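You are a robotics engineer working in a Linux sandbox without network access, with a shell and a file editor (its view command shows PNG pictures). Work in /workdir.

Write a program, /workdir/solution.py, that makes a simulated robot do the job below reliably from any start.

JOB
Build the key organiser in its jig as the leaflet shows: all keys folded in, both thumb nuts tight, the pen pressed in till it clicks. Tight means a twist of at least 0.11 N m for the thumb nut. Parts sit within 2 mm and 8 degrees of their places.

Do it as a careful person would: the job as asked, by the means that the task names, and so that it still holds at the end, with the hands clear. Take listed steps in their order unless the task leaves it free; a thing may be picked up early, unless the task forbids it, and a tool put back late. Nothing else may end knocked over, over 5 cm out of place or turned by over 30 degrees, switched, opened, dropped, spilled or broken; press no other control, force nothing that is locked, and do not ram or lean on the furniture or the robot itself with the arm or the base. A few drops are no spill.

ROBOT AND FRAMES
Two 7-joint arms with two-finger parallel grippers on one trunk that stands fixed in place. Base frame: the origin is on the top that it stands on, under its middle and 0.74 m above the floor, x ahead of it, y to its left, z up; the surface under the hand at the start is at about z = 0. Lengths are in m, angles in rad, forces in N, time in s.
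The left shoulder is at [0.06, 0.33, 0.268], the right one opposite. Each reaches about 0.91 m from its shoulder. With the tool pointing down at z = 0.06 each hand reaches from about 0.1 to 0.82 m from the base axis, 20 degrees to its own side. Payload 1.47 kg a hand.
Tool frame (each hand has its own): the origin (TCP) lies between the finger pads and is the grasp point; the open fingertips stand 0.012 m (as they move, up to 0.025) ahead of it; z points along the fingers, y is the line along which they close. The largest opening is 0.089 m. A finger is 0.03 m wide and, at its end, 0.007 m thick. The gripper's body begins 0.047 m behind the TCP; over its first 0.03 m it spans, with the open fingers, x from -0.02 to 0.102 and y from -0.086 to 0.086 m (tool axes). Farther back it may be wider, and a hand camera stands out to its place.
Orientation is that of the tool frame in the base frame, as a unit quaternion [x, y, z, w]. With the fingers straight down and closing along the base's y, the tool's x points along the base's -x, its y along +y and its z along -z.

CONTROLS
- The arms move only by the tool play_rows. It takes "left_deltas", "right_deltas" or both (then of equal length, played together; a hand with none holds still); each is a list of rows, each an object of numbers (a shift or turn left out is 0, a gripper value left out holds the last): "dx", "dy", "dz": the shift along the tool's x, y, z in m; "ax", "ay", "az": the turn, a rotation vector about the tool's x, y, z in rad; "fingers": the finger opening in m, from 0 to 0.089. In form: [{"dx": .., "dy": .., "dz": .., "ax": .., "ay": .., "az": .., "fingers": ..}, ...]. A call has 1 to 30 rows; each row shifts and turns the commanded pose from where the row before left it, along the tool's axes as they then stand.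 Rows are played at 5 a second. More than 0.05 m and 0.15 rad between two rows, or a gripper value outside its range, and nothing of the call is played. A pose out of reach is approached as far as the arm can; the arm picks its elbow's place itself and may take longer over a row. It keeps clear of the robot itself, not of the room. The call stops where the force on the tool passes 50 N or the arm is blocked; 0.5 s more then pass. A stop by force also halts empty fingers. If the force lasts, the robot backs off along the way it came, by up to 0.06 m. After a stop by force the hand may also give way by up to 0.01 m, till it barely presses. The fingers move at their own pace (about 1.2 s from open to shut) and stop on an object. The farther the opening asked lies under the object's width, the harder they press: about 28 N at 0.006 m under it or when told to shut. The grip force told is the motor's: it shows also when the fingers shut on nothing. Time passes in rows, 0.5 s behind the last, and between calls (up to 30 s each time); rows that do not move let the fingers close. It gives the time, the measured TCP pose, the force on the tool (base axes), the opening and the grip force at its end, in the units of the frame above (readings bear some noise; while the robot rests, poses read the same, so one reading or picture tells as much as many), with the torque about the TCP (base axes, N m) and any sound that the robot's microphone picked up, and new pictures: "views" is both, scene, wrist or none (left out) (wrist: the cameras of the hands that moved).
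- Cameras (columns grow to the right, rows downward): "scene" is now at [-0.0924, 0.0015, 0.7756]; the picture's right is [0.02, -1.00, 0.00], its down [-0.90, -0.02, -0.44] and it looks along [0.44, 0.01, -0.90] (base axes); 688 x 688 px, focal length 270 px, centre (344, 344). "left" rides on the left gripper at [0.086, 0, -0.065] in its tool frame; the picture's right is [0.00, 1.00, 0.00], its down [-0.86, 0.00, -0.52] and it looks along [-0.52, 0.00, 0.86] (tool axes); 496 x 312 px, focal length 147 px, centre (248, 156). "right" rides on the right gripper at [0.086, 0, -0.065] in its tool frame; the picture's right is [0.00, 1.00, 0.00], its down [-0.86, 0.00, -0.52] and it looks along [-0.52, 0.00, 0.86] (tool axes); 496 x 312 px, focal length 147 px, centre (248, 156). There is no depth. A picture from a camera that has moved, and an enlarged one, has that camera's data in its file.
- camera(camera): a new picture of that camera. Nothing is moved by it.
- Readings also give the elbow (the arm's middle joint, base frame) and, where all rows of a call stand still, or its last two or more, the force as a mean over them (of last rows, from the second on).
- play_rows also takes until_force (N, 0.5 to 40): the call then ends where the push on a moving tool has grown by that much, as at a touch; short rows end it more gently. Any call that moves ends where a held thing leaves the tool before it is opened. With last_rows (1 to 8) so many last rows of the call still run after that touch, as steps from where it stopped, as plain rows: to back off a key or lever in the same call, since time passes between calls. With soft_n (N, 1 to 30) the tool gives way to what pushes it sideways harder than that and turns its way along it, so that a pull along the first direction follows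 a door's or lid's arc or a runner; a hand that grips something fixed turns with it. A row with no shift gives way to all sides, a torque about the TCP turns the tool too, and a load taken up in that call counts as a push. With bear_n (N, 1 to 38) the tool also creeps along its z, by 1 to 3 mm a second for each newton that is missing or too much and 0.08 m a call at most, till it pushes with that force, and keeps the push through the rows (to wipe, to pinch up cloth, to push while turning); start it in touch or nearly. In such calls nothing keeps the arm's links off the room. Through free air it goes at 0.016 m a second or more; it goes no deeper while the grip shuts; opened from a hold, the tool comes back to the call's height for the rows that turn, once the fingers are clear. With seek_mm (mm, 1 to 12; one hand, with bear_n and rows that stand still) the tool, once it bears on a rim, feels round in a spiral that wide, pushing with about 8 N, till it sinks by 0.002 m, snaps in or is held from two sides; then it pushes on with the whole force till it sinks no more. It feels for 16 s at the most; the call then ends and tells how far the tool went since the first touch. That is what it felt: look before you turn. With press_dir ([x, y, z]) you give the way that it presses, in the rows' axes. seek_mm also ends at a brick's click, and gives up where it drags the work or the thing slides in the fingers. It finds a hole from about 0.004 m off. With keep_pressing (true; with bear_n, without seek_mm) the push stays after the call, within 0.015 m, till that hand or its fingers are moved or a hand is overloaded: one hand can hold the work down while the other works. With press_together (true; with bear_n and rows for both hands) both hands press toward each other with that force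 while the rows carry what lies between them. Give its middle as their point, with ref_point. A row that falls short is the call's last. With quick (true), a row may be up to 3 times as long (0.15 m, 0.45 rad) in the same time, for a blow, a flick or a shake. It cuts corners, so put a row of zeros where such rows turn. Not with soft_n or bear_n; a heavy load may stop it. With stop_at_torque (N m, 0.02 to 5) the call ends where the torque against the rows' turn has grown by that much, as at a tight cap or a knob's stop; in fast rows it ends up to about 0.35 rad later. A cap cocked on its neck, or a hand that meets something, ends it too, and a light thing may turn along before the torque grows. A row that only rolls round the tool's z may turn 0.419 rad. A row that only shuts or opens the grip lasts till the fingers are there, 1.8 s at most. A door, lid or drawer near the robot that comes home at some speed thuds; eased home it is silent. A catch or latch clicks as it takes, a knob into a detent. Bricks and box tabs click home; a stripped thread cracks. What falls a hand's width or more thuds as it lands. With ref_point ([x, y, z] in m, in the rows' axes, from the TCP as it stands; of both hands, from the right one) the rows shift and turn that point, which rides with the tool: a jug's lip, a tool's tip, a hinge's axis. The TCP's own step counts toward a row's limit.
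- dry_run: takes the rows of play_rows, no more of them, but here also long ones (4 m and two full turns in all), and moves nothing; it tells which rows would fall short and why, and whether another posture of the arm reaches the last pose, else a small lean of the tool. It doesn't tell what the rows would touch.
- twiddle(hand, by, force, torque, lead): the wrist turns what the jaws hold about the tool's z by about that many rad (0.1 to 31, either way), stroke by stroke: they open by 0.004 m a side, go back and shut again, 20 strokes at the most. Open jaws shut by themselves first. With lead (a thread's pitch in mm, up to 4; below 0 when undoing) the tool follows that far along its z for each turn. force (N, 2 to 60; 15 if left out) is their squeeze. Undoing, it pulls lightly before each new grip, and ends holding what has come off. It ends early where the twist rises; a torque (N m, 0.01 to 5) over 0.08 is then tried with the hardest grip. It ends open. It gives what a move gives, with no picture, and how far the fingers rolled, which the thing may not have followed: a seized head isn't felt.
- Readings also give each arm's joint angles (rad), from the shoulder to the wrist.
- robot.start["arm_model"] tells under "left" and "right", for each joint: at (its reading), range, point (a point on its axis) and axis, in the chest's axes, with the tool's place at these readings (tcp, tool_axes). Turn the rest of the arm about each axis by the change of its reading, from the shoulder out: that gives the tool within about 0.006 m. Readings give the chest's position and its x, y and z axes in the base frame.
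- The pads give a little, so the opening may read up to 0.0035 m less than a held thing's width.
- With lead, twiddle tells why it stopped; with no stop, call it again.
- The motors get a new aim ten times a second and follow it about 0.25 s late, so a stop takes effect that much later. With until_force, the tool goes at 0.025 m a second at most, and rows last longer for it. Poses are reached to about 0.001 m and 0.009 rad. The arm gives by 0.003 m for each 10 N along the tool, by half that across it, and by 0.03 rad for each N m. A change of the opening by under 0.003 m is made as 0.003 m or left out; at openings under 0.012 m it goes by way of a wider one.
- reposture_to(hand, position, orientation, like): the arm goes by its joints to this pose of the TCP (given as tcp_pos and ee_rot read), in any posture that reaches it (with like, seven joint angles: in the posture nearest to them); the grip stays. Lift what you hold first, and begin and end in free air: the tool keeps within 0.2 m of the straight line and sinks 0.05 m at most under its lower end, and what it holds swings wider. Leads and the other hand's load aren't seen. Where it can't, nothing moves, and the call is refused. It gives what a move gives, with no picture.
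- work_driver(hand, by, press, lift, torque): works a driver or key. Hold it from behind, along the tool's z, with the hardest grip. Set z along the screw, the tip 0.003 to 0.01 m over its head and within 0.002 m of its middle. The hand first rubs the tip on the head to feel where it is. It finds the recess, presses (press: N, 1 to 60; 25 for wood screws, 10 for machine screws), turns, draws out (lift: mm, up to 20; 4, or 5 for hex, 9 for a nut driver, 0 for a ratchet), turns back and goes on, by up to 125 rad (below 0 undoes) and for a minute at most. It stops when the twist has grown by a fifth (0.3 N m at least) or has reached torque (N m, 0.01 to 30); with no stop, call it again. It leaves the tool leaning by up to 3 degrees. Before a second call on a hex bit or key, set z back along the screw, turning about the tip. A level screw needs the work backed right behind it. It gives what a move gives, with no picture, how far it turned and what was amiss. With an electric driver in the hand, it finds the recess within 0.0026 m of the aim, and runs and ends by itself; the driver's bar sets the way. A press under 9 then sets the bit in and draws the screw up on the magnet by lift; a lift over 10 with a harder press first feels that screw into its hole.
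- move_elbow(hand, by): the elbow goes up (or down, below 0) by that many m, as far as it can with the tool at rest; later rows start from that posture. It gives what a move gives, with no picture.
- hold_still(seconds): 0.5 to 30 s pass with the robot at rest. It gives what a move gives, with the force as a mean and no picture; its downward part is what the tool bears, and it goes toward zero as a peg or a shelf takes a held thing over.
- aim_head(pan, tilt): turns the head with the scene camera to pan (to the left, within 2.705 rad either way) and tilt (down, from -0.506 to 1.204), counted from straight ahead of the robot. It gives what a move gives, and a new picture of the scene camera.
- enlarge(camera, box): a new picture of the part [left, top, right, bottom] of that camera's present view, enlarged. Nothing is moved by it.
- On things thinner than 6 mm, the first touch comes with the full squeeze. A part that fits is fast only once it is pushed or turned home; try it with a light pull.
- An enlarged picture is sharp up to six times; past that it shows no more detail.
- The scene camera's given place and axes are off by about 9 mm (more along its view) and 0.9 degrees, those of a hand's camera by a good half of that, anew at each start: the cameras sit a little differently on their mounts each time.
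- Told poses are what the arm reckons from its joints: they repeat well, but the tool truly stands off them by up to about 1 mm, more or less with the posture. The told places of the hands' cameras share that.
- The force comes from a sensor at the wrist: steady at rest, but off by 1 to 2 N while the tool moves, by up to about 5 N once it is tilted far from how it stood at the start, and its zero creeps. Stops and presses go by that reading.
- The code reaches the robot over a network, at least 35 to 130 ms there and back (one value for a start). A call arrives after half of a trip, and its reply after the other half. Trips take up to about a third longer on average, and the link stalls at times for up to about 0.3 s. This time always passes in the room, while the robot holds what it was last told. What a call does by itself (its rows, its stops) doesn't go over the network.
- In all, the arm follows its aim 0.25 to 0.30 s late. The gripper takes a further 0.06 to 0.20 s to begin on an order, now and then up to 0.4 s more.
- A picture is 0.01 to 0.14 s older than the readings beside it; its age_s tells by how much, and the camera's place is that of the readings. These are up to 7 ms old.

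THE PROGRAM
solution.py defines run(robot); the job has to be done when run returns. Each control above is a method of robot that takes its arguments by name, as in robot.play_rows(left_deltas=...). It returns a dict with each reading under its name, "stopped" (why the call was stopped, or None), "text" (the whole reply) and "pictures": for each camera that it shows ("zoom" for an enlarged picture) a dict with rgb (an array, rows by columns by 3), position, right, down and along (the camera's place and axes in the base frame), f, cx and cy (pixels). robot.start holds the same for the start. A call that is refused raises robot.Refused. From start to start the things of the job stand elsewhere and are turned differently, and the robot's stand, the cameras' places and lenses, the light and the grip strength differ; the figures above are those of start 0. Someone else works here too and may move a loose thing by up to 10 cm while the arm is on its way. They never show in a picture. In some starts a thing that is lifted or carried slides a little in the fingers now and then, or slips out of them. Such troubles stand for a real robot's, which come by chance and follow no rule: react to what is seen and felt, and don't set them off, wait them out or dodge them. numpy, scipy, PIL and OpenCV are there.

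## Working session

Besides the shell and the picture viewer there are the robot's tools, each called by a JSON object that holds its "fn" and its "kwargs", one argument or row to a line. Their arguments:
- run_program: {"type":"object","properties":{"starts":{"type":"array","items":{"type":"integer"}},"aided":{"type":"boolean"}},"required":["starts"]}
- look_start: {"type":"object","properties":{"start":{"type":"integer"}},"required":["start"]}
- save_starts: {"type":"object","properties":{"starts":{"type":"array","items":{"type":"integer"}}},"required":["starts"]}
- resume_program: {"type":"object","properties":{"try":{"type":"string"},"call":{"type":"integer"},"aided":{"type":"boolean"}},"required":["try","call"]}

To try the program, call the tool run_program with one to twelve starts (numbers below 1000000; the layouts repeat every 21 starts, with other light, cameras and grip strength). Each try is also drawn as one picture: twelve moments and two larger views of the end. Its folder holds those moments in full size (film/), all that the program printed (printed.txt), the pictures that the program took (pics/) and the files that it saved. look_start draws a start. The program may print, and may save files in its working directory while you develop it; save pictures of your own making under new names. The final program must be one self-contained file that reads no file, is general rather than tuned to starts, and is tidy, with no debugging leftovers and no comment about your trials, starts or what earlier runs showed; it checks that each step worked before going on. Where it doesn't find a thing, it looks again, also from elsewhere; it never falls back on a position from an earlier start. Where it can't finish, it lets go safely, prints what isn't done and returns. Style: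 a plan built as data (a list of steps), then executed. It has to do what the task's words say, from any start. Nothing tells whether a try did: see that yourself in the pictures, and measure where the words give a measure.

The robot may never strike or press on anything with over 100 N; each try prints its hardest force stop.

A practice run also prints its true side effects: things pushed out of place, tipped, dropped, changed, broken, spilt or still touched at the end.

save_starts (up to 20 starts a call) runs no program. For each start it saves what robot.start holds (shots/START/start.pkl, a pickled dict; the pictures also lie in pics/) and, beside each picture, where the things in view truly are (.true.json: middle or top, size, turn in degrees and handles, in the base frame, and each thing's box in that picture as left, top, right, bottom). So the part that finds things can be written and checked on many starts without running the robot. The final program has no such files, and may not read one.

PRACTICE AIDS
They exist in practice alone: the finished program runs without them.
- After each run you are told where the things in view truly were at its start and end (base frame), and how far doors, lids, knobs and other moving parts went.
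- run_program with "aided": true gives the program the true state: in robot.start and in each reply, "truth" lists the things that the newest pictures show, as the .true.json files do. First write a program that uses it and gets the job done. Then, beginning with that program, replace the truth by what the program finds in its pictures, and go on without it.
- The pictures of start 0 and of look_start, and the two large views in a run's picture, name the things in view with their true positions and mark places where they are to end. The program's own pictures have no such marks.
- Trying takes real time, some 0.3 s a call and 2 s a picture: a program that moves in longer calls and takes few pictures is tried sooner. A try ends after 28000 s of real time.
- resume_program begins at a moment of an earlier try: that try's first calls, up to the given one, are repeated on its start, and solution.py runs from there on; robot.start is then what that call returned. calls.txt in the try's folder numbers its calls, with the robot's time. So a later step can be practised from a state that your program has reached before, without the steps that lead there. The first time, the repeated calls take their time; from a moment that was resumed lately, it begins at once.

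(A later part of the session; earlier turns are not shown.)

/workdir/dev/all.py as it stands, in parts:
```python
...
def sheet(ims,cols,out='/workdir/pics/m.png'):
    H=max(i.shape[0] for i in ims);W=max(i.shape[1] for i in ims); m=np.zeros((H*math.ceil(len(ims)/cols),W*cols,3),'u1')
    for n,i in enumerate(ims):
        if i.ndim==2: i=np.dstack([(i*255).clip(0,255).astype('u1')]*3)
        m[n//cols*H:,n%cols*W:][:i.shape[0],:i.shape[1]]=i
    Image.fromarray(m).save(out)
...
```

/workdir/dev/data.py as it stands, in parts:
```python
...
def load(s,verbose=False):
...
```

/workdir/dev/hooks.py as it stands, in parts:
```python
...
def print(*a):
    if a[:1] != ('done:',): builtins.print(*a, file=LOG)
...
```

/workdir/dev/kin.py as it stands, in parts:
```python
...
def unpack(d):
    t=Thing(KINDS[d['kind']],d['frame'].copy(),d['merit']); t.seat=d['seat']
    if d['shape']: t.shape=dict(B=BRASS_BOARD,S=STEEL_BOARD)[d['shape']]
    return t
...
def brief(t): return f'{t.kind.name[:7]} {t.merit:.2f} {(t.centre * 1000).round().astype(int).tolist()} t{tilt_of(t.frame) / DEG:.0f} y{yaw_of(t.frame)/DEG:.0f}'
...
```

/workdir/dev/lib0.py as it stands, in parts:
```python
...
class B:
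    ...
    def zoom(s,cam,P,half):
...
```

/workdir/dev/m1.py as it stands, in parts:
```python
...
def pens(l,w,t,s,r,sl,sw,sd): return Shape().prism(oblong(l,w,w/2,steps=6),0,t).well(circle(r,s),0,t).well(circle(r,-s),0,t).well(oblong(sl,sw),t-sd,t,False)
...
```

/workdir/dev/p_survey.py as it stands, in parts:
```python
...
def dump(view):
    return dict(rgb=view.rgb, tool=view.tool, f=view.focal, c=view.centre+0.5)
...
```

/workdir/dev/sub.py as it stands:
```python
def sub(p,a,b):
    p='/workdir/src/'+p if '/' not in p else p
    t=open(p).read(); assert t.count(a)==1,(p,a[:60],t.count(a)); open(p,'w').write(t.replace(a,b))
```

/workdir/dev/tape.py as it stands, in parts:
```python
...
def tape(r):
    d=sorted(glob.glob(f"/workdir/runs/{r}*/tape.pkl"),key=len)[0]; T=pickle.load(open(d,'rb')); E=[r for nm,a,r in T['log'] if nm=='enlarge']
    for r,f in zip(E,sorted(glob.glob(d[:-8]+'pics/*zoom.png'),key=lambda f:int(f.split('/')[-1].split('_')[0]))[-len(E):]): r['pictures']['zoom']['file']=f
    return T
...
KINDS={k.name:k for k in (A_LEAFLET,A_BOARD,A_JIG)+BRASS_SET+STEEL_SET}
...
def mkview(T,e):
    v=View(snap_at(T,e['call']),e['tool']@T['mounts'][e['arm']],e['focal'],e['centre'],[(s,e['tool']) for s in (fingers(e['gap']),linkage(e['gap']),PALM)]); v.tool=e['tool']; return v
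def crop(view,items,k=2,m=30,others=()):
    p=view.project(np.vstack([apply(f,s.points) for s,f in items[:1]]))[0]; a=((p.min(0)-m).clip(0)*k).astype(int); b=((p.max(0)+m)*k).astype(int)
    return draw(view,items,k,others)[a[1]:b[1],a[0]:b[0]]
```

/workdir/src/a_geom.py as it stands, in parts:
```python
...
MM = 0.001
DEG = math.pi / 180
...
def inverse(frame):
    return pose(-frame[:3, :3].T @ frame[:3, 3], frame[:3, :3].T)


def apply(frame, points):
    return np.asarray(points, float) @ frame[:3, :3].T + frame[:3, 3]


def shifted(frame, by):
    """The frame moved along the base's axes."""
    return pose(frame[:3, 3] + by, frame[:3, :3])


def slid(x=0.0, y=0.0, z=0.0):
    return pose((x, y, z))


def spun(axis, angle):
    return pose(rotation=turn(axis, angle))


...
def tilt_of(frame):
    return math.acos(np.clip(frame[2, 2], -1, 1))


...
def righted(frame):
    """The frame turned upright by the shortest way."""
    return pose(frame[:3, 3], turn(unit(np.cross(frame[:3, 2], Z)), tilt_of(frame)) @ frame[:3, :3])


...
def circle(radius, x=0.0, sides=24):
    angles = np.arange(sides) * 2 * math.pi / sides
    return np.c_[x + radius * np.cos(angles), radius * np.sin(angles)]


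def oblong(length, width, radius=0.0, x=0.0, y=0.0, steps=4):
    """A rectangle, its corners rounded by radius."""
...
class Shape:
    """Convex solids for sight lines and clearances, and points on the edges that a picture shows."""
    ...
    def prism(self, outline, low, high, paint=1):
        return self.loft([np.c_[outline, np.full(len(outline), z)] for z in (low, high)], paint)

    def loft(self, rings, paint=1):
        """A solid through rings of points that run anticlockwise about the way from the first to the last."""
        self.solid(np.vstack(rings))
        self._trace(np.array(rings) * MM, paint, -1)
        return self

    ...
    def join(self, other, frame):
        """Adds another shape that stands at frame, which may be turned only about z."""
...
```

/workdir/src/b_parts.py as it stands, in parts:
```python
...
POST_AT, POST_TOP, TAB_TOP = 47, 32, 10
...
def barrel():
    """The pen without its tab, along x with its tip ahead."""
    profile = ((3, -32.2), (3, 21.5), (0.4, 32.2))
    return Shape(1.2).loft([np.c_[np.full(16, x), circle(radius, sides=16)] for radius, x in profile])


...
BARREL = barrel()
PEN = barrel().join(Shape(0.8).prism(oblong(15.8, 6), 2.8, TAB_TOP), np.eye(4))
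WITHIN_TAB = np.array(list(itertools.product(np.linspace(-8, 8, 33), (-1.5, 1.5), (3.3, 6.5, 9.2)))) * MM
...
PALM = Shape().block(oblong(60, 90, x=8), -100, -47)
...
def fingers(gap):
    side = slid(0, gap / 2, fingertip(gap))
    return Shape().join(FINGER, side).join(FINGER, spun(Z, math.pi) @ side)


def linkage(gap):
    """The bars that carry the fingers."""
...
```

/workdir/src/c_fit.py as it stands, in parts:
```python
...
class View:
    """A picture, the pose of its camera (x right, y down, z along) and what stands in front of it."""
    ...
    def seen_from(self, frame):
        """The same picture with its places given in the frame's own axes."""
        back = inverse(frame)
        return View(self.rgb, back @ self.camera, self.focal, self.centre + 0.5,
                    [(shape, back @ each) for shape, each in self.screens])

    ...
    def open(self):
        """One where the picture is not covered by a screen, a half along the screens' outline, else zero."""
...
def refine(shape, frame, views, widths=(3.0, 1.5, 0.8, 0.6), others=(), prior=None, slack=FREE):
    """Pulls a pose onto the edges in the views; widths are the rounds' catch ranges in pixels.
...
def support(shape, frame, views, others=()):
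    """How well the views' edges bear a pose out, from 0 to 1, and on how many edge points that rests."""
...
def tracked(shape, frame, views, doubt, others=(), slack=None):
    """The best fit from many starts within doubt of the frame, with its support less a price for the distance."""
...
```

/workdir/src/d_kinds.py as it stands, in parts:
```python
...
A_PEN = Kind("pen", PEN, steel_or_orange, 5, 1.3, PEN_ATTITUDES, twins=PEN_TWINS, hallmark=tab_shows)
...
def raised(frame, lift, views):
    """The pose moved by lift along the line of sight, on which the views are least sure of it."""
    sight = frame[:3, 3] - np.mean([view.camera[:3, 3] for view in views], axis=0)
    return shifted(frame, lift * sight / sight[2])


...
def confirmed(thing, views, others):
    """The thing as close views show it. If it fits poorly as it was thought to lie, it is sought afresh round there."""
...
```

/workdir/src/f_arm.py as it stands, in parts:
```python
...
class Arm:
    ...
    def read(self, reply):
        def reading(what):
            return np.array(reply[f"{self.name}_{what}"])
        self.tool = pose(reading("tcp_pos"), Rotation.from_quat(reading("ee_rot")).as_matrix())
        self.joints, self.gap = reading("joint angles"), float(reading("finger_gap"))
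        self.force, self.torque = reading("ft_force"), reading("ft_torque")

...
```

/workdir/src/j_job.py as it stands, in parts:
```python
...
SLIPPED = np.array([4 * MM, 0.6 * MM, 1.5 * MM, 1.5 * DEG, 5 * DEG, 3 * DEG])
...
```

```bash
cd /workdir && export OMP_NUM_THREADS=1 && cat > /tmp/p2.py <<'EOF'
# collect close pen views (confirm pairs) with poses, for model fitting
exec(open('/workdir/dev/kin.py').read())
out=[]
for d in sorted(glob.glob('/workdir/runs/02[5-9]_start*/tape.pkl')):
    run=d.split('/')[-2]; T=tape(run+'/..//'+run) if 0 else None
    T=pickle.load(open(d,'rb')); Z_=[r for nm,a,r in T['log'] if nm=='enlarge']
    for r,f in zip(Z_,sorted(glob.glob(d[:-8]+'pics/*zoom.png'),key=lambda f:int(f.split('/')[-1].split('_')[0]))[-len(Z_):]): r['pictures']['zoom']['file']=f
    C=[v for v in T['views'] if v['why']=='confirm']
    for a in range(0,len(C)-1,2):
        th=unpack(C[a]['thing'])
        if th.kind is not A_PEN: continue
        truth=[e for c in C[a:a+2] for e in T['log'][c['call']-1][2].get('truth',[]) if 'mini pen' in e['name']]
        if not truth or np.linalg.norm(th.centre-truth[0]['centre'])>.015: continue
        views=[mkview(T,e) for e in C[a:a+2]]
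        seen=confirmed(th,views,[])
        out.append(dict(run=run,call=C[a]['call'],frame=seen.frame,prior=th.frame,truth=truth[0],views=[(v.rgb,v.camera,v.focal,v.centre+.5,e['gap'],e['tool']) for v,e in zip(views,C[a:a+2])]))
        print(run,C[a]['call'],brief(seen),((seen.centre-truth[0]['centre'])@seen.frame[:3,:3]*1000).round(1),truth[0]['centre'][2],truth[0]['tilt'],flush=True)
pickle.dump(out,open('/tmp/pens.pkl','wb'))
EOF
time python3 /tmp/p2.py; ls -la /tmp/pens.pkl
```

```text
025_start3 452 pen 3.27 [330, -410, 14] t4 y-90 [ 1.3 -0.  -1.3] 0.015 0
025_start4 389 pen 2.98 [425, -218, 3] t90 y85 [ 2.  -0.  -0.1] 0.003 90
025_start4 438 pen 2.87 [425, -218, 4] t96 y85 [ 2.   0.6 -0.7] 0.003 90
025_start6 416 pen 2.95 [229, -373, 11] t90 y-98 [ 1.   0.1 -0.2] 0.011 90
026_start1 368 pen 3.17 [254, -555, 3] t90 y-0 [ 0.1 -0.4 -0.1] 0.003 90
026_start1 391 pen 2.86 [257, -119, 4] t95 y-119 [ 2.7  0.5 -0.6] 0.003 90
026_start1 421 pen 3.28 [257, -114, 3] t90 y-150 [ 3.1  0.1 -0.4] 0.003 90
026_start1 429 pen 3.09 [257, -115, 4] t100 y-151 [ 2.7  0.8 -1.8] 0.003 90
026_start11 460 pen 2.61 [282, -165, 8] t127 y90 [1.9 1.  1. ] 0.008 124
026_start11 468 pen 2.65 [282, -165, 9] t128 y90 [ 1.8  1.7 -0.2] 0.008 124
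026_start12 408 pen 2.68 [323, -127, 11] t90 y-60 [ 1.4 -0.2  0.5] 0.011 90
026_start4 530 pen 2.94 [425, -218, 3] t90 y85 [ 2.   0.5 -0.2] 0.003 90
026_start4 538 pen 2.95 [425, -218, 3] t90 y85 [ 2.2 -0.4  0.2] 0.003 90
026_start4 558 pen 2.81 [281, -32, 4] t95 y94 [ 1.8  0.8 -0.4] 0.003 90
026_start5 414 pen 3.23 [280, -359, 13] t3 y-90 [ 0.  -0.5 -2.1] 0.015 0
026_start8 402 pen 3.28 [341, -259, 14] t0 y-121 [ 1.5 -0.7 -1. ] 0.015 0
026_start9 435 pen 3.32 [392, -299, 6] t52 y178 [ 2.  -0.2 -0.2] 0.006 50
026_start9 458 pen 2.84 [337, -34, 2] t90 y-150 [ 2.5 -0.9 -0. ] 0.003 90
026_start9 467 pen 2.93 [338, -34, 3] t90 y-149 [ 1.4 -0.2  0.2] 0.003 90
027_start0 429 pen 3.25 [330, -209, 15] t0 y-90 [ 1.3  0.1 -0.3] 0.015 0
027_start10 442 pen 2.97 [305, -323, 10] t90 y125 [ 0.4 -0.9  0.8] 0.011 90
027_start10 450 pen 3.00 [305, -323, 12] t67 y125 [0.5 0.6 0.8] 0.011 90
027_start10 459 pen 3.07 [305, -323, 12] t90 y125 [0.5 0.6 0.2] 0.011 90
027_start10 469 pen 3.01 [305, -323, 11] t90 y125 [0.5 0.  0.3] 0.011 90
027_start14 435 pen 2.38 [419, -359, 6] t180 y-38 [ 1.  -1.1  1.1] 0.007 177
027_start2 562 pen 3.06 [294, -278, 10] t90 y-111 [ 1.2 -0.7  0.1] 0.011 90
027_start7 399 pen 3.21 [269, -464, 6] t0 y172 [ 1.8 -0.  -0.8] 0.007 0
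028_start1 377 pen 3.21 [254, -555, 2] t90 y-0 [ 0.3 -0.7 -0.1] 0.003 90
028_start1 411 pen 2.96 [259, -120, 3] t90 y-60 [ 0.9 -0.4  1.5] 0.003 90
028_start11 441 pen 2.80 [282, -166, 7] t102 y89 [ 1.9 -0.7  0.7] 0.008 124
028_start11 452 pen 2.53 [283, -166, 10] t90 y90 [1.7 1.9 1.7] 0.008 124
028_start11 485 pen 2.03 [281, -159, 10] t86 y91 [-0.9  1.6  0.7] 0.008 91
028_start11 495 pen 2.97 [282, -156, 9] t72 y89 [1.4 0.5 1.8] 0.008 91
028_start11 505 pen 2.18 [277, -156, 3] t90 y85 [ 2.  -5.  -2.8] 0.008 91
028_start11 514 pen 2.13 [280, -157, 9] t101 y91 [1.  1.  0.2] 0.008 91
028_start11 537 pen 3.18 [309, -79, 7] t0 y-158 [ 0.8 -0.8 -0.4] 0.007 0
028_start11 548 pen 3.11 [308, -80, 6] t0 y-158 [ 1.7  0.1 -0.6] 0.007 0
028_start11 571 pen 3.06 [310, -79, 7] t0 y-158 [-0.  -0.  -0.5] 0.007 0
028_start13 411 pen 3.04 [277, -282, 12] t90 y46 [1.2 0.6 0. ] 0.011 90
028_start15 706 pen 2.77 [331, -207, 8] t0 y-90 [-2.   1.  -7.2] 0.015 0
028_start15 724 pen 3.06 [330, -210, 15] t4 y-89 [ 1.  -0.2  0.2] 0.015 0
028_start16 398 pen 3.10 [308, -223, 10] t66 y99 [ 0.6 -1.8  0.7] 0.011 90
028_start16 408 pen 3.03 [306, -223, 10] t90 y100 [ 1.5 -0.5 -0.7] 0.011 90
028_start17 400 pen 3.21 [372, -484, 15] t0 y-91 [ 2.  -0.8 -0.1] 0.015 0
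028_start18 437 pen 3.00 [237, -95, 3] t90 y84 [ 1.   0.1 -0.1] 0.003 90
028_start19 373 pen 3.28 [422, -170, 8] t53 y13 [ 1.6 -1.1 -0.3] 0.009 61
028_start19 383 pen 2.91 [422, -172, 8] t46 y18 [ 1.3 -2.1  1.2] 0.009 61
028_start19 406 pen 3.20 [339, -82, 4] t95 y-5 [1.2 0.6 0.1] 0.003 90
028_start19 416 pen 2.94 [339, -82, 3] t90 y-5 [ 1.4  0.  -0. ] 0.003 90
029_start21 428 pen 3.28 [330, -210, 15] t0 y-90 [ 1.2 -0.3 -0.2] 0.015 0
029_start23 539 pen 3.28 [294, -277, 11] t90 y-111 [ 1.3  0.4 -0.7] 0.011 90
029_start24 407 pen 3.21 [331, -410, 15] t4 y-90 [0.9 0.5 0.3] 0.015 0
029_start25 473 pen 3.02 [424, -219, 2] t90 y85 [ 0.9 -0.6 -1.3] 0.003 90
029_start25 493 pen 2.65 [261, -32, 4] t95 y91 [ 1.2  0.8 -1.6] 0.003 90
029_start26 476 pen 2.30 [279, -360, 14] t0 y-90 [ 1.  -0.5 -0.7] 0.015 0
029_start27 477 pen 2.97 [230, -374, 11] t90 y-98 [ 1.9  0.2 -1.3] 0.011 90
029_start28 418 pen 3.22 [268, -464, 6] t0 y172 [ 2.6 -0.  -1.1] 0.007 0
-rw-r--r-- 1 agent agent 55327145 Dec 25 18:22 /tmp/pens.pkl
real	3m40.286s
user	3m39.676s
sys	0m0.462s
```

```bash
cd /workdir && export OMP_NUM_THREADS=1 && cat > /tmp/p3.py <<'EOF'
exec(open('/workdir/dev/kin.py').read())
P=pickle.load(open('/tmp/pens.pkl','rb'))
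D=[]
for p in P:
    t=p['truth']
    if t['tilt'] not in (0,90) or abs(apply(p['frame'],PEN.middle)[2]-t['centre'][2])>.002 or t['centre'][2]==0.008: continue
    vs=[View(rgb,cam,f,c,[(s,tool) for s in (fingers(g),linkage(g),PALM)]) for rgb,cam,f,c,g,tool in p['views']]
    f=p['frame']; side=max((spun(X,q*math.pi/2) for q in range(4)),key=lambda e:(f@e)[2,2]); f=righted(f@side)@inverse(side)
    z=(3 if t['centre'][2]<.009 else 11)*MM
    f=raised(f,z-f[2,3],vs)
    D.append([f@slid(-1.4*MM),vs,t])
print(len(D))
def model(q):
    prof=((3-q['ch'],q['back']),(3,q['back']+q['ch']),(3,q['cone']),(q['tr'],q['tip']))
    b=Shape(1.2).loft([np.c_[np.full(16,x),circle(r,sides=16)] for r,x in prof])
    return b.join(Shape(0.8).prism(oblong(q['t1']-q['t0'],q['tw'],q['rr'],x=(q['t0']+q['t1'])/2,steps=2),q['low'],q['top']),np.eye(4))
SL=np.array([5*MM,5*MM,.3*MM,3*DEG,3*DEG,5*DEG])
def score(q,keep=False):
    m=model(q); S=[];E=[]
    for d in D:
        f=refine(m,d[0],d[1],(1.5,0.8,0.6),slack=SL); S.append(support(m,f,d[1])[0]); E.append((apply(f,(0,0,3.5*MM))-d[2]['centre'])@f[:3,0]*1000)
        if keep: d[0]=f
    return np.mean(S),np.mean(E),np.std(E)
q=dict(back=-31.6,ch=.7,cone=23.3,tip=33.9,tr=.4,t0=-6.4,t1=9.6,tw=6,rr=0.01,low=2.8,top=10)
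print('old',score(dict(back=-30.8,ch=.01,cone=22.9,tip=33.6,tr=.4,t0=-6.5,t1=9.3,tw=6,rr=0,low=2.8,top=10)))
best=score(q,True); print(best,flush=True)
for rnd in range(2):
  for k in q:
    st=.4/(1+rnd)
    for sg in (1,-1):
        moved=False
        while True:
            r=dict(q); r[k]+=sg*st
            if r[k]<=0 and k in('ch','rr','tr'): break
            s=score(r)
            if s[0]>best[0]+2e-4: q,best,moved=r,s,True
            else: break
        if moved: break
  best=score(q,True); print({k:round(v,2) for k,v in q.items()},best,flush=True)
EOF
time python3 /tmp/p3.py
```

```text
43
old (np.float64(0.6072708805918019), np.float64(-0.04802240073014575), np.float64(0.6522383289858004))
(np.float64(0.5928848748664385), np.float64(-0.13247974519575123), np.float64(0.6763674227380271))
{'back': -31.2, 'ch': 0.7, 'cone': 23.7, 'tip': 33.9, 'tr': 0.4, 't0': -6.0, 't1': 9.2, 'tw': 6, 'rr': 0.41, 'low': 2.8, 'top': 10} (np.float64(0.6194539112734797), np.float64(-0.16437565435895957), np.float64(0.7311289327778175))
{'back': -31.0, 'ch': 0.7, 'cone': 23.9, 'tip': 33.9, 'tr': 0.4, 't0': -6.0, 't1': 9.2, 'tw': 6, 'rr': 0.41, 'low': 2.8, 'top': 10} (np.float64(0.625143738273189), np.float64(-0.19082650003129228), np.float64(0.7357415485418004))
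real	0m38.450s
user	0m38.087s
sys	0m0.350s
```

```bash
cd /workdir && ls runs/029_start28 runs/029_start28/film; cat runs/029_start28/printed.txt | head -20; cat runs/029_start28/film/*.json 2>/dev/null | head -30; ls runs/*.* 2>/dev/null | head
```

```text
runs/029_start28:
calls.txt
film
film.png
log.txt
pics
printed.txt
solution.py
tape.pkl

runs/029_start28/film:
00_0s.png
01_27s.png
02_75s.png
03_105s.png
04_136s.png
05_171s.png
06_218s.png
07_272s.png
08_340s.png
09_482s.png
10_696s.png
11_936s.png
END  #437 bore 24 {'seek_mm': 3} [ 255.1 -176.9   64.5] [-1.1 -0.6  0.6] err [ 1.16 -1.04 -2.16] t0 y-42.0
```

```bash
cd /workdir && export OMP_NUM_THREADS=1 && python3 - <<'EOF'
exec(open('/workdir/dev/sub.py').read())
sub('b_parts.py','profile = ((3, -32.2), (3, 21.5), (0.4, 32.2))','profile = ((2.3, -32.5), (3, -31.8), (3, 22.3), (0.4, 32.4))')
sub('b_parts.py','Shape(0.8).prism(oblong(15.8, 6), 2.8, TAB_TOP)','Shape(0.8).prism(oblong(15.4, 6, 0.4, steps=2), 2.8, TAB_TOP)')
EOF
cat dev/all.py; cat > /tmp/p4.py <<'EOF'
exec(open('/workdir/dev/kin.py').read())
out=[]
for d in sorted(glob.glob('/workdir/runs/02[5-9]_start*/tape.pkl')):
    run=d.split('/')[-2]
    T=pickle.load(open(d,'rb')); Z_=[r for nm,a,r in T['log'] if nm=='enlarge']; L=T['log']
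    for r,f in zip(Z_,sorted(glob.glob(d[:-8]+'pics/*zoom.png'),key=lambda f:int(f.split('/')[-1].split('_')[0]))[-len(Z_):]): r['pictures']['zoom']['file']=f
    for e in T.get('views',[]):
        if e['why']!='present' or e['held']!='pen': continue
        tr=L[e['call']-1][2].get('truth',[])
        p=[t for t in tr if 'mini pen' in t['name']][0]
        v=mkview(T,e)
        passed=any(x['why']=='hand_over' and e['call']-40<x['call']<e['call'] for x in T['views'])
        out.append(dict(run=run,call=e['call'],grip=e['grip'],truth=p,passed=passed,view=(v.rgb,v.camera,v.focal,v.centre+.5,e['gap'],e['tool'])))
pickle.dump(out,open('/tmp/pens_held.pkl','wb'))
EOF
python3 /tmp/p4.py; cat > /tmp/p5.py <<'EOF'
exec(open('/workdir/dev/kin.py').read())
P=pickle.load(open('/tmp/pens_held.pkl','rb')); ims=[]
for p in P:
    rgb,cam,f,c,g,tool=p['view']; v=View(rgb,cam,f,c,[(s,tool) for s in (fingers(g),linkage(g),PALM)]); v.tool=tool; own=v.seen_from(tool)
    tc=apply(inverse(tool),np.array(p['truth']['centre']))
    err=lambda G:((apply(G,(-1.5*MM,0,3.5*MM))-tc)*1000).round(1)
    slack = np.array([5 * MM, 0.4 * MM, 0.08 * MM, 1.5 * DEG, 3 * DEG, 4 * DEG])
    g1=refine(PEN,p['grip'],[own],(4,2.5,1.5,.8,.6),slack=slack); m1=support(PEN,g1,[own])
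    m2,g2=tracked(PEN,p['grip'],[own],SLIPPED,slack=np.maximum(slack,.5*MM))
    print(p['run'],'P' if p['passed'] else ' ',round(p['grip'][0,0]),err(p['grip']),'ref',err(g1),np.round(m1,2),'trk',err(g2),round(m2,2),'tilt',p['truth']['tilt'],round(tilt_of(tool@g1)/DEG))
    ims.append(cv2.resize(crop(own,[(PEN,g1)],1,25),(300,300)))
sheet(ims[:20],5)
EOF
python3 /tmp/p5.py
```

```text
import glob,pickle,json,time,sys
for _f in sorted(glob.glob('/workdir/src/*.py')): exec(compile(open(_f).read(),_f,'exec'))
from PIL import Image
np.set_printoptions(precision=3,suppress=True,linewidth=200)
def draw(view,items,k=1,others=()):
    im=cv2.resize(view.rgb,None,fx=k,fy=k,interpolation=cv2.INTER_CUBIC if k>=1 else cv2.INTER_AREA)
    for sh,fr in items:
        t=trace(sh,fr,view,others)
        for p,r in zip(t.pixels,t.rim): cv2.circle(im,tuple(((p+0.5)*k*16-8).astype(int)),10,(0,255,0) if r else (255,255,0),-1,cv2.LINE_AA,4)
    return im
def sheet(ims,cols,out='/workdir/pics/m.png'):
    H=max(i.shape[0] for i in ims);W=max(i.shape[1] for i in ims); m=np.zeros((H*math.ceil(len(ims)/cols),W*cols,3),'u1')
    for n,i in enumerate(ims):
        if i.ndim==2: i=np.dstack([(i*255).clip(0,255).astype('u1')]*3)
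        m[n//cols*H:,n%cols*W:][:i.shape[0],:i.shape[1]]=i
    Image.fromarray(m).save(out)
def start_of(s): return pickle.load(open(f'/workdir/shots/{s}/start.pkl','rb'))
025_start3   -1 [-0.1  0.4  0.8] ref [-0.4  0.6  0.8] [ 0.48 74.  ] trk [-1.2  0.6  1.9] 0.56 tilt 0 0
025_start6 P -1 [-0.5  0.3  0.7] ref [-0.4  0.3  0.6] [ 0.48 72.  ] trk [ 1.2  0.3 -1.6] 0.59 tilt 1 0
026_start11 P -1 [-0.7  0.2  0.7] ref [-0.6 -0.3  0.7] [ 0.55 74.  ] trk [-1.5 -0.4  2. ] 0.66 tilt 2 1
026_start12 P -1 [-0.5 -0.7  1.2] ref [-1.  -0.7  1.2] [ 0.49 72.  ] trk [ 1.3 -0.7 -1.6] 0.5 tilt 2 0
026_start4 P -1 [-1.2 -0.4  1.5] ref [-1.  -0.6  1.5] [ 0.53 69.  ] trk [-0.5 -0.6  0.9] 0.59 tilt 1 3
026_start5   1 [-0.3  0.6 -0.7] ref [ 0.2  0.8 -0.7] [ 0.44 55.  ] trk [ 1.4  1.  -1.1] 0.56 tilt 2 2
026_start8   1 [-0.9 -0.1  0.7] ref [-0.9 -0.1  0.7] [ 0.57 54.  ] trk [ 0.5 -0.1 -1.7] 0.64 tilt 0 1
026_start9 P 1 [-1.9  0.2  2.1] ref [-2.6  0.7  2.1] [ 0.55 55.  ] trk [-4.7  0.5  4.2] 0.62 tilt 1 1
027_start0   1 [-0.3  0.4 -0.4] ref [ 0.   0.5 -0.4] [ 0.54 58.  ] trk [ 1.7  0.5 -2.8] 0.61 tilt 1 1
027_start10 P 1 [-1.3 -0.2  1.4] ref [-2.1  0.   1.4] [ 0.49 62.  ] trk [-2.4  0.1  1.6] 0.62 tilt 5 0
027_start14 P 1 [-0.6  0.  -0.4] ref [-0.3 -0.1 -0.5] [ 0.43 61.  ] trk [-3.1 -0.4  2.6] 0.51 tilt 2 1
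027_start2 P 1 [-1.1  0.3  1.2] ref [-0.9  0.2  1.2] [ 0.49 52.  ] trk [-1.5  0.2  1.8] 0.51 tilt 1 1
027_start7   -1 [ 0.6  0.4 -0.1] ref [ 0.6  0.5 -0.1] [ 0.54 75.  ] trk [ 2.4  0.5 -2.4] 0.6 tilt 1 0
028_start1 P -1 [-1.7 -0.4  1.5] ref [-1.9  0.1  1.4] [ 0.41 72.  ] trk [-3.  -0.8  2.9] 0.49 tilt 3 3
028_start11   1 [-1.5  0.1  0.1] ref [-1.4 -0.   0. ] [ 0.44 57.  ] trk [-3.1 -0.4  1.4] 0.54 tilt 0 2
028_start13 P -1 [ 0.2 -0.3  0.3] ref [-0.  -0.3  0.4] [ 0.56 75.  ] trk [-0.6  0.1  1. ] 0.59 tilt 2 2
028_start15   -1 [-0.   0.2 -0.6] ref [ 0.7 -0.1 -0.7] [ 0.49 72.  ] trk [ 1.6 -0.1 -2. ] 0.54 tilt 5 5
028_start16 P -1 [-0.8  0.4  1. ] ref [-0.4  0.2  1.1] [ 0.5 69. ] trk [ 1.5  0.1 -1.7] 0.62 tilt 2 3
028_start17   1 [-0.1  0.4 -0.1] ref [-0.   0.4 -0.1] [ 0.44 60.  ] trk [ 0.9  0.7 -0.5] 0.54 tilt 0 0
028_start18 P 1 [-1.8 -0.1  0.7] ref [-1.5 -0.1  0.7] [ 0.58 57.  ] trk [-4.1  0.1  3.1] 0.65 tilt 1 1
028_start19 P -1 [ 0.  -0.2  0.9] ref [-0.5 -0.7  0.9] [ 0.39 66.  ] trk [ 1.7 -0.2 -1.4] 0.53 tilt 7 1
029_start21   1 [-0.3  0.4 -0.8] ref [-0.2  0.1 -0.8] [ 0.61 56.  ] trk [ 1.4  0.1 -3.1] 0.61 tilt 2 0
029_start23 P 1 [-1.3 -0.6  0.9] ref [-1.  -0.5  0.9] [ 0.5 56. ] trk [-1.8 -0.3  2.3] 0.56 tilt 1 1
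029_start24   1 [ 0.6 -0.6 -0.3] ref [ 1.9 -0.3 -0.2] [ 0.68 70.  ] trk [ 1.4 -0.3 -0.6] 0.7 tilt 4 3
029_start25 P -1 [-1.7  0.3  2.5] ref [-1.4  0.3  2.5] [ 0.54 68.  ] trk [0.2 0.3 0.4] 0.62 tilt 1 3
029_start26   1 [-0.6 -0.2  0.5] ref [-0.9 -0.3  0.5] [ 0.54 60.  ] trk [ 1.2 -0.5 -1.7] 0.65 tilt 2 0
029_start27 P -1 [-1.2 -0.3  1.6] ref [-0.6  0.1  1.6] [ 0.5 72. ] trk [-1.   0.1  2. ] 0.52 tilt 2 0
029_start28   -1 [-0.9  0.6 -0.2] ref [-0.2  0.3 -0.2] [ 0.51 74.  ] trk [-1.   0.3  1.1] 0.53 tilt 3 0
```

```bash
cd /workdir && export OMP_NUM_THREADS=1 && cat > dev/t_held.py <<'EOF'
# in-hand estimates against the truth: python3 dev/t_held.py part/of
exec(open('/workdir/dev/kin.py').read())
part,of=map(int,sys.argv[1].split('/')); out=[]
for d in sorted(glob.glob('/workdir/runs/0[23]?_start*/tape.pkl'))[part::of]:
    run=d.split('/')[-2]
    if run<'025': continue
    T=pickle.load(open(d,'rb')); Z_=[r for nm,a,r in T['log'] if nm=='enlarge']; L=T['log']
    for r,f in zip(Z_,sorted(glob.glob(d[:-8]+'pics/*zoom.png'),key=lambda f:int(f.split('/')[-1].split('_')[0]))[-len(Z_):]): r['pictures']['zoom']['file']=f
    for e in T.get('views',[]):
        if e['why']!='present': continue
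        k=KINDS[e['held']]; mid=k.shape.middle-(1.5*MM*X if k is A_PEN else 0); est=apply(e['tool']@e['grip'],mid)
        tr=[t for t in L[e['call']-1][2].get('truth',[]) if {'pen':'mini pen','post scale':'post scale','pen scale':'pen scale'}.get(k.name,k.name.split()[0]) in t['name']]
        t=min(tr,key=lambda t:np.linalg.norm(est-t['centre']),default=None)
        if t is None: continue
        v=mkview(T,e); own=v.seen_from(v.tool); tc=apply(inverse(v.tool),np.array(t['centre'])); G=e['grip']
        err=lambda g:((apply(g,mid)-tc)*1000)
        big=np.ptp(k.shape.points)>.1
        s0=np.array([5*MM,.4*MM,(.7 if big else .08)*MM,1.5*DEG,3*DEG,4*DEG])
        g0=refine(k.shape,G,[own],(4,2.5,1.5,.8,.6),slack=s0)
        m2,g2=tracked(k.shape,G,[own],SLIPPED,slack=np.maximum(s0,.5*MM))
        down=-v.tool[2,:3]
        slides=[refine(k.shape,shifted(G,down*z*MM),[own],(4,2.5,1.5,.8,.6),slack=s0) for z in (1.5,3,5,7.5,10,13)]
        passed=any(x['why']=='hand_over' and e['call']-40<x['call']<e['call'] for x in T['views'])
        out.append(dict(run=run,call=e['call'],kind=k.name,passed=passed,prior=err(G),tilt=t['tilt'],down=down,
            fits=[(err(g),support(k.shape,g,[own])[0],tilt_of(v.tool@g)/DEG) for g in [g0,g2]+slides]))
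pickle.dump(out,open(f'/tmp/held{part}.pkl','wb'))
EOF
(python3 dev/t_held.py 0/2 & python3 dev/t_held.py 1/2; wait); cat > /tmp/p6.py <<'EOF'
import pickle,numpy as np
np.set_printoptions(precision=1,suppress=True,linewidth=200)
H=sorted(pickle.load(open('/tmp/held0.pkl','rb'))+pickle.load(open('/tmp/held1.pkl','rb')),key=lambda h:(h['kind'],h['run'],h['call']))
for k in sorted({h['kind'] for h in H}):
    E=[h for h in H if h['kind']==k]
    mad=lambda a:np.round(np.percentile(np.abs(a),80,axis=0),1)
    print(k,len(E),'prior',mad([h['prior'] for h in E]),'ref',mad([h['fits'][0][0] for h in E]),'trk',mad([h['fits'][1][0] for h in E]),'shift x',np.percentile([h['fits'][0][0][0]-h['prior'][0] for h in E],(5,50,95)),'sup',np.percentile([h['fits'][0][1] for h in E],(5,50)).round(2).tolist())
for h in H:
    f=h['fits']
    if np.abs(f[0][0][:2]).max()>1.7 or f[0][1]<.42 or abs(f[0][0][0]-h['prior'][0])>1.7:
        print(h['run'][1:].replace('start',''),h['call'],h['kind'][:7],'P'*h['passed'],h['prior'],'t',h['tilt'],'ref',f[0][0],'%.2f'%f[0][1],'trk',f[1][0],'%.2f'%f[1][1],'|',' '.join('%.1f/%.2f'%(e[0][0]-h['prior'][0],e[1]) for e in f[2:]))
EOF
python3 /tmp/p6.py
```

```text
brass key 72 prior [0.9 0.5 0.9] ref [1.1 0.5 0.8] trk [1.4 0.5 1. ] shift x [-0.7 -0.1  0.5] sup [0.48, 0.73]
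liner 35 prior [0.8 0.6 0.6] ref [0.9 0.5 1. ] trk [0.9 0.5 1.3] shift x [-0.8 -0.2  0.3] sup [0.59, 0.69]
pen 28 prior [1.3 0.4 1.3] ref [1.4 0.6 1.3] trk [2.5 0.6 2.5] shift x [-0.6  0.1  0.7] sup [0.42, 0.5]
pen scale 33 prior [0.6 0.5 0.8] ref [0.8 0.5 1.2] trk [1.  0.5 1.4] shift x [-0.6 -0.3  0.1] sup [0.51, 0.59]
post scale 50 prior [0.6 0.6 0.8] ref [0.8 0.6 0.8] trk [0.8 0.7 1.1] shift x [-1.2 -0.1  0.3] sup [0.55, 0.65]
spacer ring 73 prior [0.9 0.5 1.8] ref [1.3 0.5 1.8] trk [1.1 0.6 1.1] shift x [-0.7  0.4  1. ] sup [0.45, 0.56]
steel key 73 prior [0.8 0.6 0.9] ref [0.8 0.6 0.7] trk [0.9 0.5 0.8] shift x [-0.4  0.1  0.6] sup [0.45, 0.69]
thumb nut 64 prior [0.7 0.5 0.9] ref [1.2 0.6 0.9] trk [1.9 0.6 1.7] shift x [-0.5  0.3  1.1] sup [0.38, 0.51]
26_1 83 brass k  [-1.7 -0.6  0.5] t 1 ref [-2.  -0.5  0.5] 0.73 trk [-2.1 -0.5  0.5] 0.73 | -1.8/0.68 -3.0/0.41 0.5/0.25 -1.8/0.24 1.7/0.23 -1.9/0.19
27_2 286 brass k  [ 0.9  0.1 -0.8] t 33 ref [ 1.2 -0.5 -0.8] 0.31 trk [ 1.5 -0.1 -0.8] 0.53 | -1.1/0.25 -2.0/0.26 -4.1/0.38 0.6/0.06 -2.4/0.07 -2.4/0.12
28_16 112 brass k  [-1.  -0.   1.1] t 0 ref [-1.7 -0.   1. ] 0.75 trk [-1.8  0.   1.1] 0.75 | -2.0/0.68 0.1/0.23 -1.2/0.26 0.9/0.17 1.1/0.19 -1.0/0.20
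28_17 104 brass k  [  0.3  -0.1 -10. ] t 14 ref [-0.8 -0.3 -8.3] 0.23 trk [ 4.  -0.4 -8.1] 0.43 | 2.6/0.30 2.4/0.46 0.7/0.69 -1.6/0.71 -2.3/0.42 0.3/0.31
26_9 498 pen P [-2.   0.2  2.1] t 1 ref [-2.6  0.7  2.1] 0.55 trk [-4.7  0.5  4.2] 0.65 | -2.1/0.64 -3.5/0.62 -1.7/0.53 -2.8/0.51 -2.9/0.34 0.3/0.33
27_10 500 pen P [-1.3 -0.2  1.4] t 5 ref [-2.1  0.   1.4] 0.49 trk [-2.4  0.1  1.6] 0.64 | -2.2/0.49 -2.5/0.53 -2.2/0.56 -2.5/0.49 -2.8/0.42 0.0/0.39
28_1 442 pen P [-1.7 -0.4  1.5] t 3 ref [-1.8  0.1  1.4] 0.41 trk [-2.9 -0.8  2.9] 0.51 | -1.8/0.40 -2.5/0.40 -2.7/0.41 0.6/0.45 -1.2/0.45 1.7/0.45
28_19 447 pen P [ 0.1 -0.2  0.9] t 7 ref [-0.4 -0.7  0.9] 0.39 trk [ 1.7 -0.2 -1.4] 0.57 | -2.3/0.40 -2.7/0.28 -1.7/0.24 -0.3/0.29 1.0/0.29 -0.8/0.26
29_24 423 pen  [ 0.5 -0.6 -0.3] t 4 ref [ 1.9 -0.3 -0.2] 0.68 trk [ 1.4 -0.3 -0.6] 0.71 | -0.2/0.63 -1.7/0.56 -4.0/0.58 -3.4/0.40 -4.2/0.35 -0.6/0.34
25_4 227 spacer   [ 0.3 -0.5  1.9] t 1 ref [-1.9 -0.5  1.9] 0.49 trk [-0.7 -0.3  0.7] 0.52 | 2.8/0.12 1.4/0.12 1.6/0.12 -0.3/0.10 0.8/0.10 1.0/0.09
25_4 257 spacer   [ 1.8 -0.3 -0.4] t 0 ref [ 1.8 -0.2 -0.4] 0.54 trk [ 0.8 -0.3  0.6] 0.58 | -1.4/0.59 -2.9/0.58 1.9/0.14 2.1/0.15 1.0/0.18 -0.4/0.21
25_7 249 spacer   [  0.8 -93.  -44.6] t 0 ref [  0.9 -93.  -44.6] 0.55 trk [  0.6 -93.  -44.2] 0.56 | -1.3/0.56 -2.8/0.52 -0.3/0.18 2.4/0.12 0.2/0.12 -0.0/0.13
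26_10 362 spacer   [ 2.  -0.6 -3.5] t 29 ref [ 3.3 -0.5 -3.5] 0.37 trk [ 2.1 -0.9 -2.3] 0.41 | -0.2/0.41 -1.7/0.47 -3.5/0.35 -5.2/0.29 -1.6/0.13 -4.2/0.16
26_12 244 spacer   [ 0.7  0.2 -1.7] t 0 ref [ 2.   0.5 -1.7] 0.56 trk [ 1.8  0.5 -1.5] 0.56 | -0.5/0.51 -2.1/0.49 -0.2/0.28 0.9/0.12 2.0/0.19 -0.6/0.17
26_4 331 spacer   [ 1.8 -0.4 -1.6] t 0 ref [ 2.4 -0.3 -1.5] 0.52 trk [ 1.4 -0.3 -0.5] 0.55 | -0.9/0.56 -2.3/0.55 -1.3/0.30 0.7/0.09 0.2/0.14 0.5/0.13
26_4 358 spacer   [ 1.7 -0.4 -1.4] t 1 ref [ 2.3 -0.4 -1.4] 0.56 trk [ 1.1 -0.4 -0.1] 0.61 | -0.8/0.60 -2.3/0.56 1.7/0.14 1.9/0.14 0.1/0.15 0.0/0.25
27_7 225 spacer   [ 1.4  0.3 -1.6] t 0 ref [ 1.7  0.4 -1.6] 0.51 trk [-0.6  0.4  0.9] 0.60 | -1.1/0.55 -2.6/0.56 1.7/0.15 1.9/0.12 -0.2/0.12 0.1/0.11
27_7 257 spacer   [-80.6 -46.5 -44.5] t 0 ref [-80.1 -46.5 -44.5] 0.55 trk [-80.7 -46.5 -43.9] 0.58 | -1.0/0.57 -2.4/0.58 1.8/0.15 2.2/0.14 0.2/0.14 0.1/0.14
29_24 241 spacer   [ 1.   0.1 -2. ] t 0 ref [ 1.8  0.  -2. ] 0.46 trk [-0.7  0.1  0.5] 0.55 | -0.7/0.52 -2.2/0.55 2.0/0.10 2.7/0.11 3.3/0.16 0.5/0.15
29_28 257 spacer   [  0.1 -95.3 -44.7] t 0 ref [  0.1 -95.3 -44.7] 0.60 trk [  0.  -95.3 -44.6] 0.62 | -1.6/0.57 -0.2/0.31 1.2/0.15 -0.6/0.12 -2.3/0.19 -0.3/0.10
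29_29 238 spacer   [ 1.6  0.1 -1.6] t 0 ref [ 2.2  0.2 -1.6] 0.47 trk [ 1.4  0.2 -0.9] 0.50 | -1.0/0.51 -2.6/0.53 1.3/0.09 1.9/0.11 -0.6/0.11 -0.7/0.10
29_29 379 spacer   [ 1.1  0.3 -2. ] t 10 ref [ 1.2  0.2 -2. ] 0.36 trk [ 1.5  0.2 -1. ] 0.52 | -1.3/0.39 -1.8/0.51 -2.1/0.44 -2.1/0.31 2.0/0.11 1.8/0.12
26_4 305 steel k  [ 0.  -0.3  0. ] t 0 ref [-0.1  0.3  0.6] 0.39 trk [-0.3 -0.4 -0. ] 0.67 | -1.6/0.38 -2.9/0.35 -2.1/0.24 0.7/0.15 2.3/0.18 -1.3/0.17
29_24 178 steel k  [ 1.3 -0.8 -1.7] t 1 ref [ 2.5 -0.9 -2.4] 0.54 trk [-0.5 -0.6  1.3] 0.67 | -0.3/0.61 -1.9/0.67 -4.1/0.57 -4.6/0.36 -5.4/0.34 -3.1/0.17
29_27 228 steel k  [ 0.1  1.5 -0.4] t 0 ref [ 0.1  2.3 -0.3] 0.48 trk [ 0.3  1.2 -0.7] 0.65 | -1.3/0.45 0.9/0.23 3.2/0.21 3.2/0.17 2.8/0.14 5.7/0.13
29_29 209 steel k  [-0.3  0.2  0.9] t 0 ref [-0.5  1.   1.4] 0.31 trk [-0.7  0.1  0.8] 0.57 | -1.9/0.32 -1.3/0.25 1.3/0.14 -0.5/0.14 0.6/0.15 -1.9/0.16
25_3 428 thumb n  [0.5 0.2 1.8] t 0 ref [-2.2  0.4  1.8] 0.43 trk [-1.   0.3  0.9] 0.52 | -2.3/0.39 1.9/0.28 0.2/0.29 -1.3/0.27 -2.8/0.27 1.9/0.17
25_6 365 thumb n  [-320.3 -356.4  -60.7] t 0 ref [-319.8 -356.5  -60.7] 0.46 trk [-319.8 -356.5  -60.8] 0.47 | -1.1/0.39 -2.6/0.27 2.5/0.24 1.7/0.22 0.0/0.23 0.4/0.10
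26_1 315 thumb n  [ 208.3 -137.8  -59.4] t 0 ref [ 208.9 -137.7  -59.4] 0.51 trk [ 209.7 -137.7  -60.2] 0.55 | -1.0/0.47 -3.3/0.37 0.0/0.19 0.8/0.26 0.0/0.24 -1.1/0.15
26_11 388 thumb n  [-0.1  0.5 -2.9] t 0 ref [ 3.3  0.7 -2.9] 0.36 trk [ 0.5  0.2 -0.2] 0.54 | 1.7/0.46 0.2/0.53 -1.8/0.40 -1.9/0.15 0.3/0.30 -2.2/0.25
26_12 337 thumb n  [ 1.   0.1 -1.2] t 1 ref [ 1.7  0.1 -1.2] 0.52 trk [ 1.7  0.1 -1.2] 0.53 | -1.1/0.43 -3.0/0.40 -1.1/0.14 0.7/0.24 0.1/0.22 -1.6/0.16
26_12 392 thumb n  [ 1.3 -0.7 -2.3] t 2 ref [ 2.9 -0.5 -2.3] 0.37 trk [ 1.3 -0.4 -0.9] 0.49 | -0.1/0.50 -1.8/0.39 2.5/0.25 0.7/0.24 -1.0/0.24 -1.3/0.11
27_2 489 thumb n  [ 1.2  0.5 -0.5] t 1 ref [ 1.7 -0.3 -0.5] 0.50 trk [ 0.7 -0.4  0.5] 0.54 | -1.0/0.52 -2.5/0.43 -1.7/0.13 0.4/0.25 -1.1/0.23 -1.3/0.14
28_11 382 thumb n  [-0.6 -0.1 -3.2] t 2 ref [-1.  -0.1 -3.2] 0.12 trk [ 1.6 -0.2 -1.7] 0.47 | 2.2/0.46 0.8/0.50 -0.6/0.36 -2.5/0.35 1.1/0.28 -1.2/0.30
28_15 469 thumb n  [ 0.6 -0.5  0. ] t 180 ref [ 2.6 -0.7  0. ] 0.40 trk [ 1.1 -0.8  1.8] 0.55 | 0.6/0.51 -0.8/0.47 -2.1/0.43 2.5/0.29 0.5/0.29 -1.2/0.27
29_24 335 thumb n  [ 0.2  0.9 -0.1] t 0 ref [-0.1  1.  -0.1] 0.40 trk [ 1.2  0.9 -1.3] 0.48 | -2.3/0.32 -3.3/0.24 1.7/0.26 0.1/0.22 -1.4/0.21 0.6/0.12
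29_26 428 thumb n  [ 332.3 -257.9  -57.2] t 0 ref [ 332.6 -257.9  -57.2] 0.56 trk [ 332.7 -257.9  -57.2] 0.57 | -1.3/0.46 -3.2/0.36 -2.5/0.11 -0.4/0.24 0.5/0.17 -1.8/0.11
29_27 460 thumb n  [1.2 0.  3. ] t 1 ref [ 1.6 -0.2  3. ] 0.14 trk [-1.1  0.1  1.2] 0.42 | 1.9/0.23 1.1/0.24 1.2/0.22 -0.9/0.24 -2.4/0.15 1.0/0.14
```

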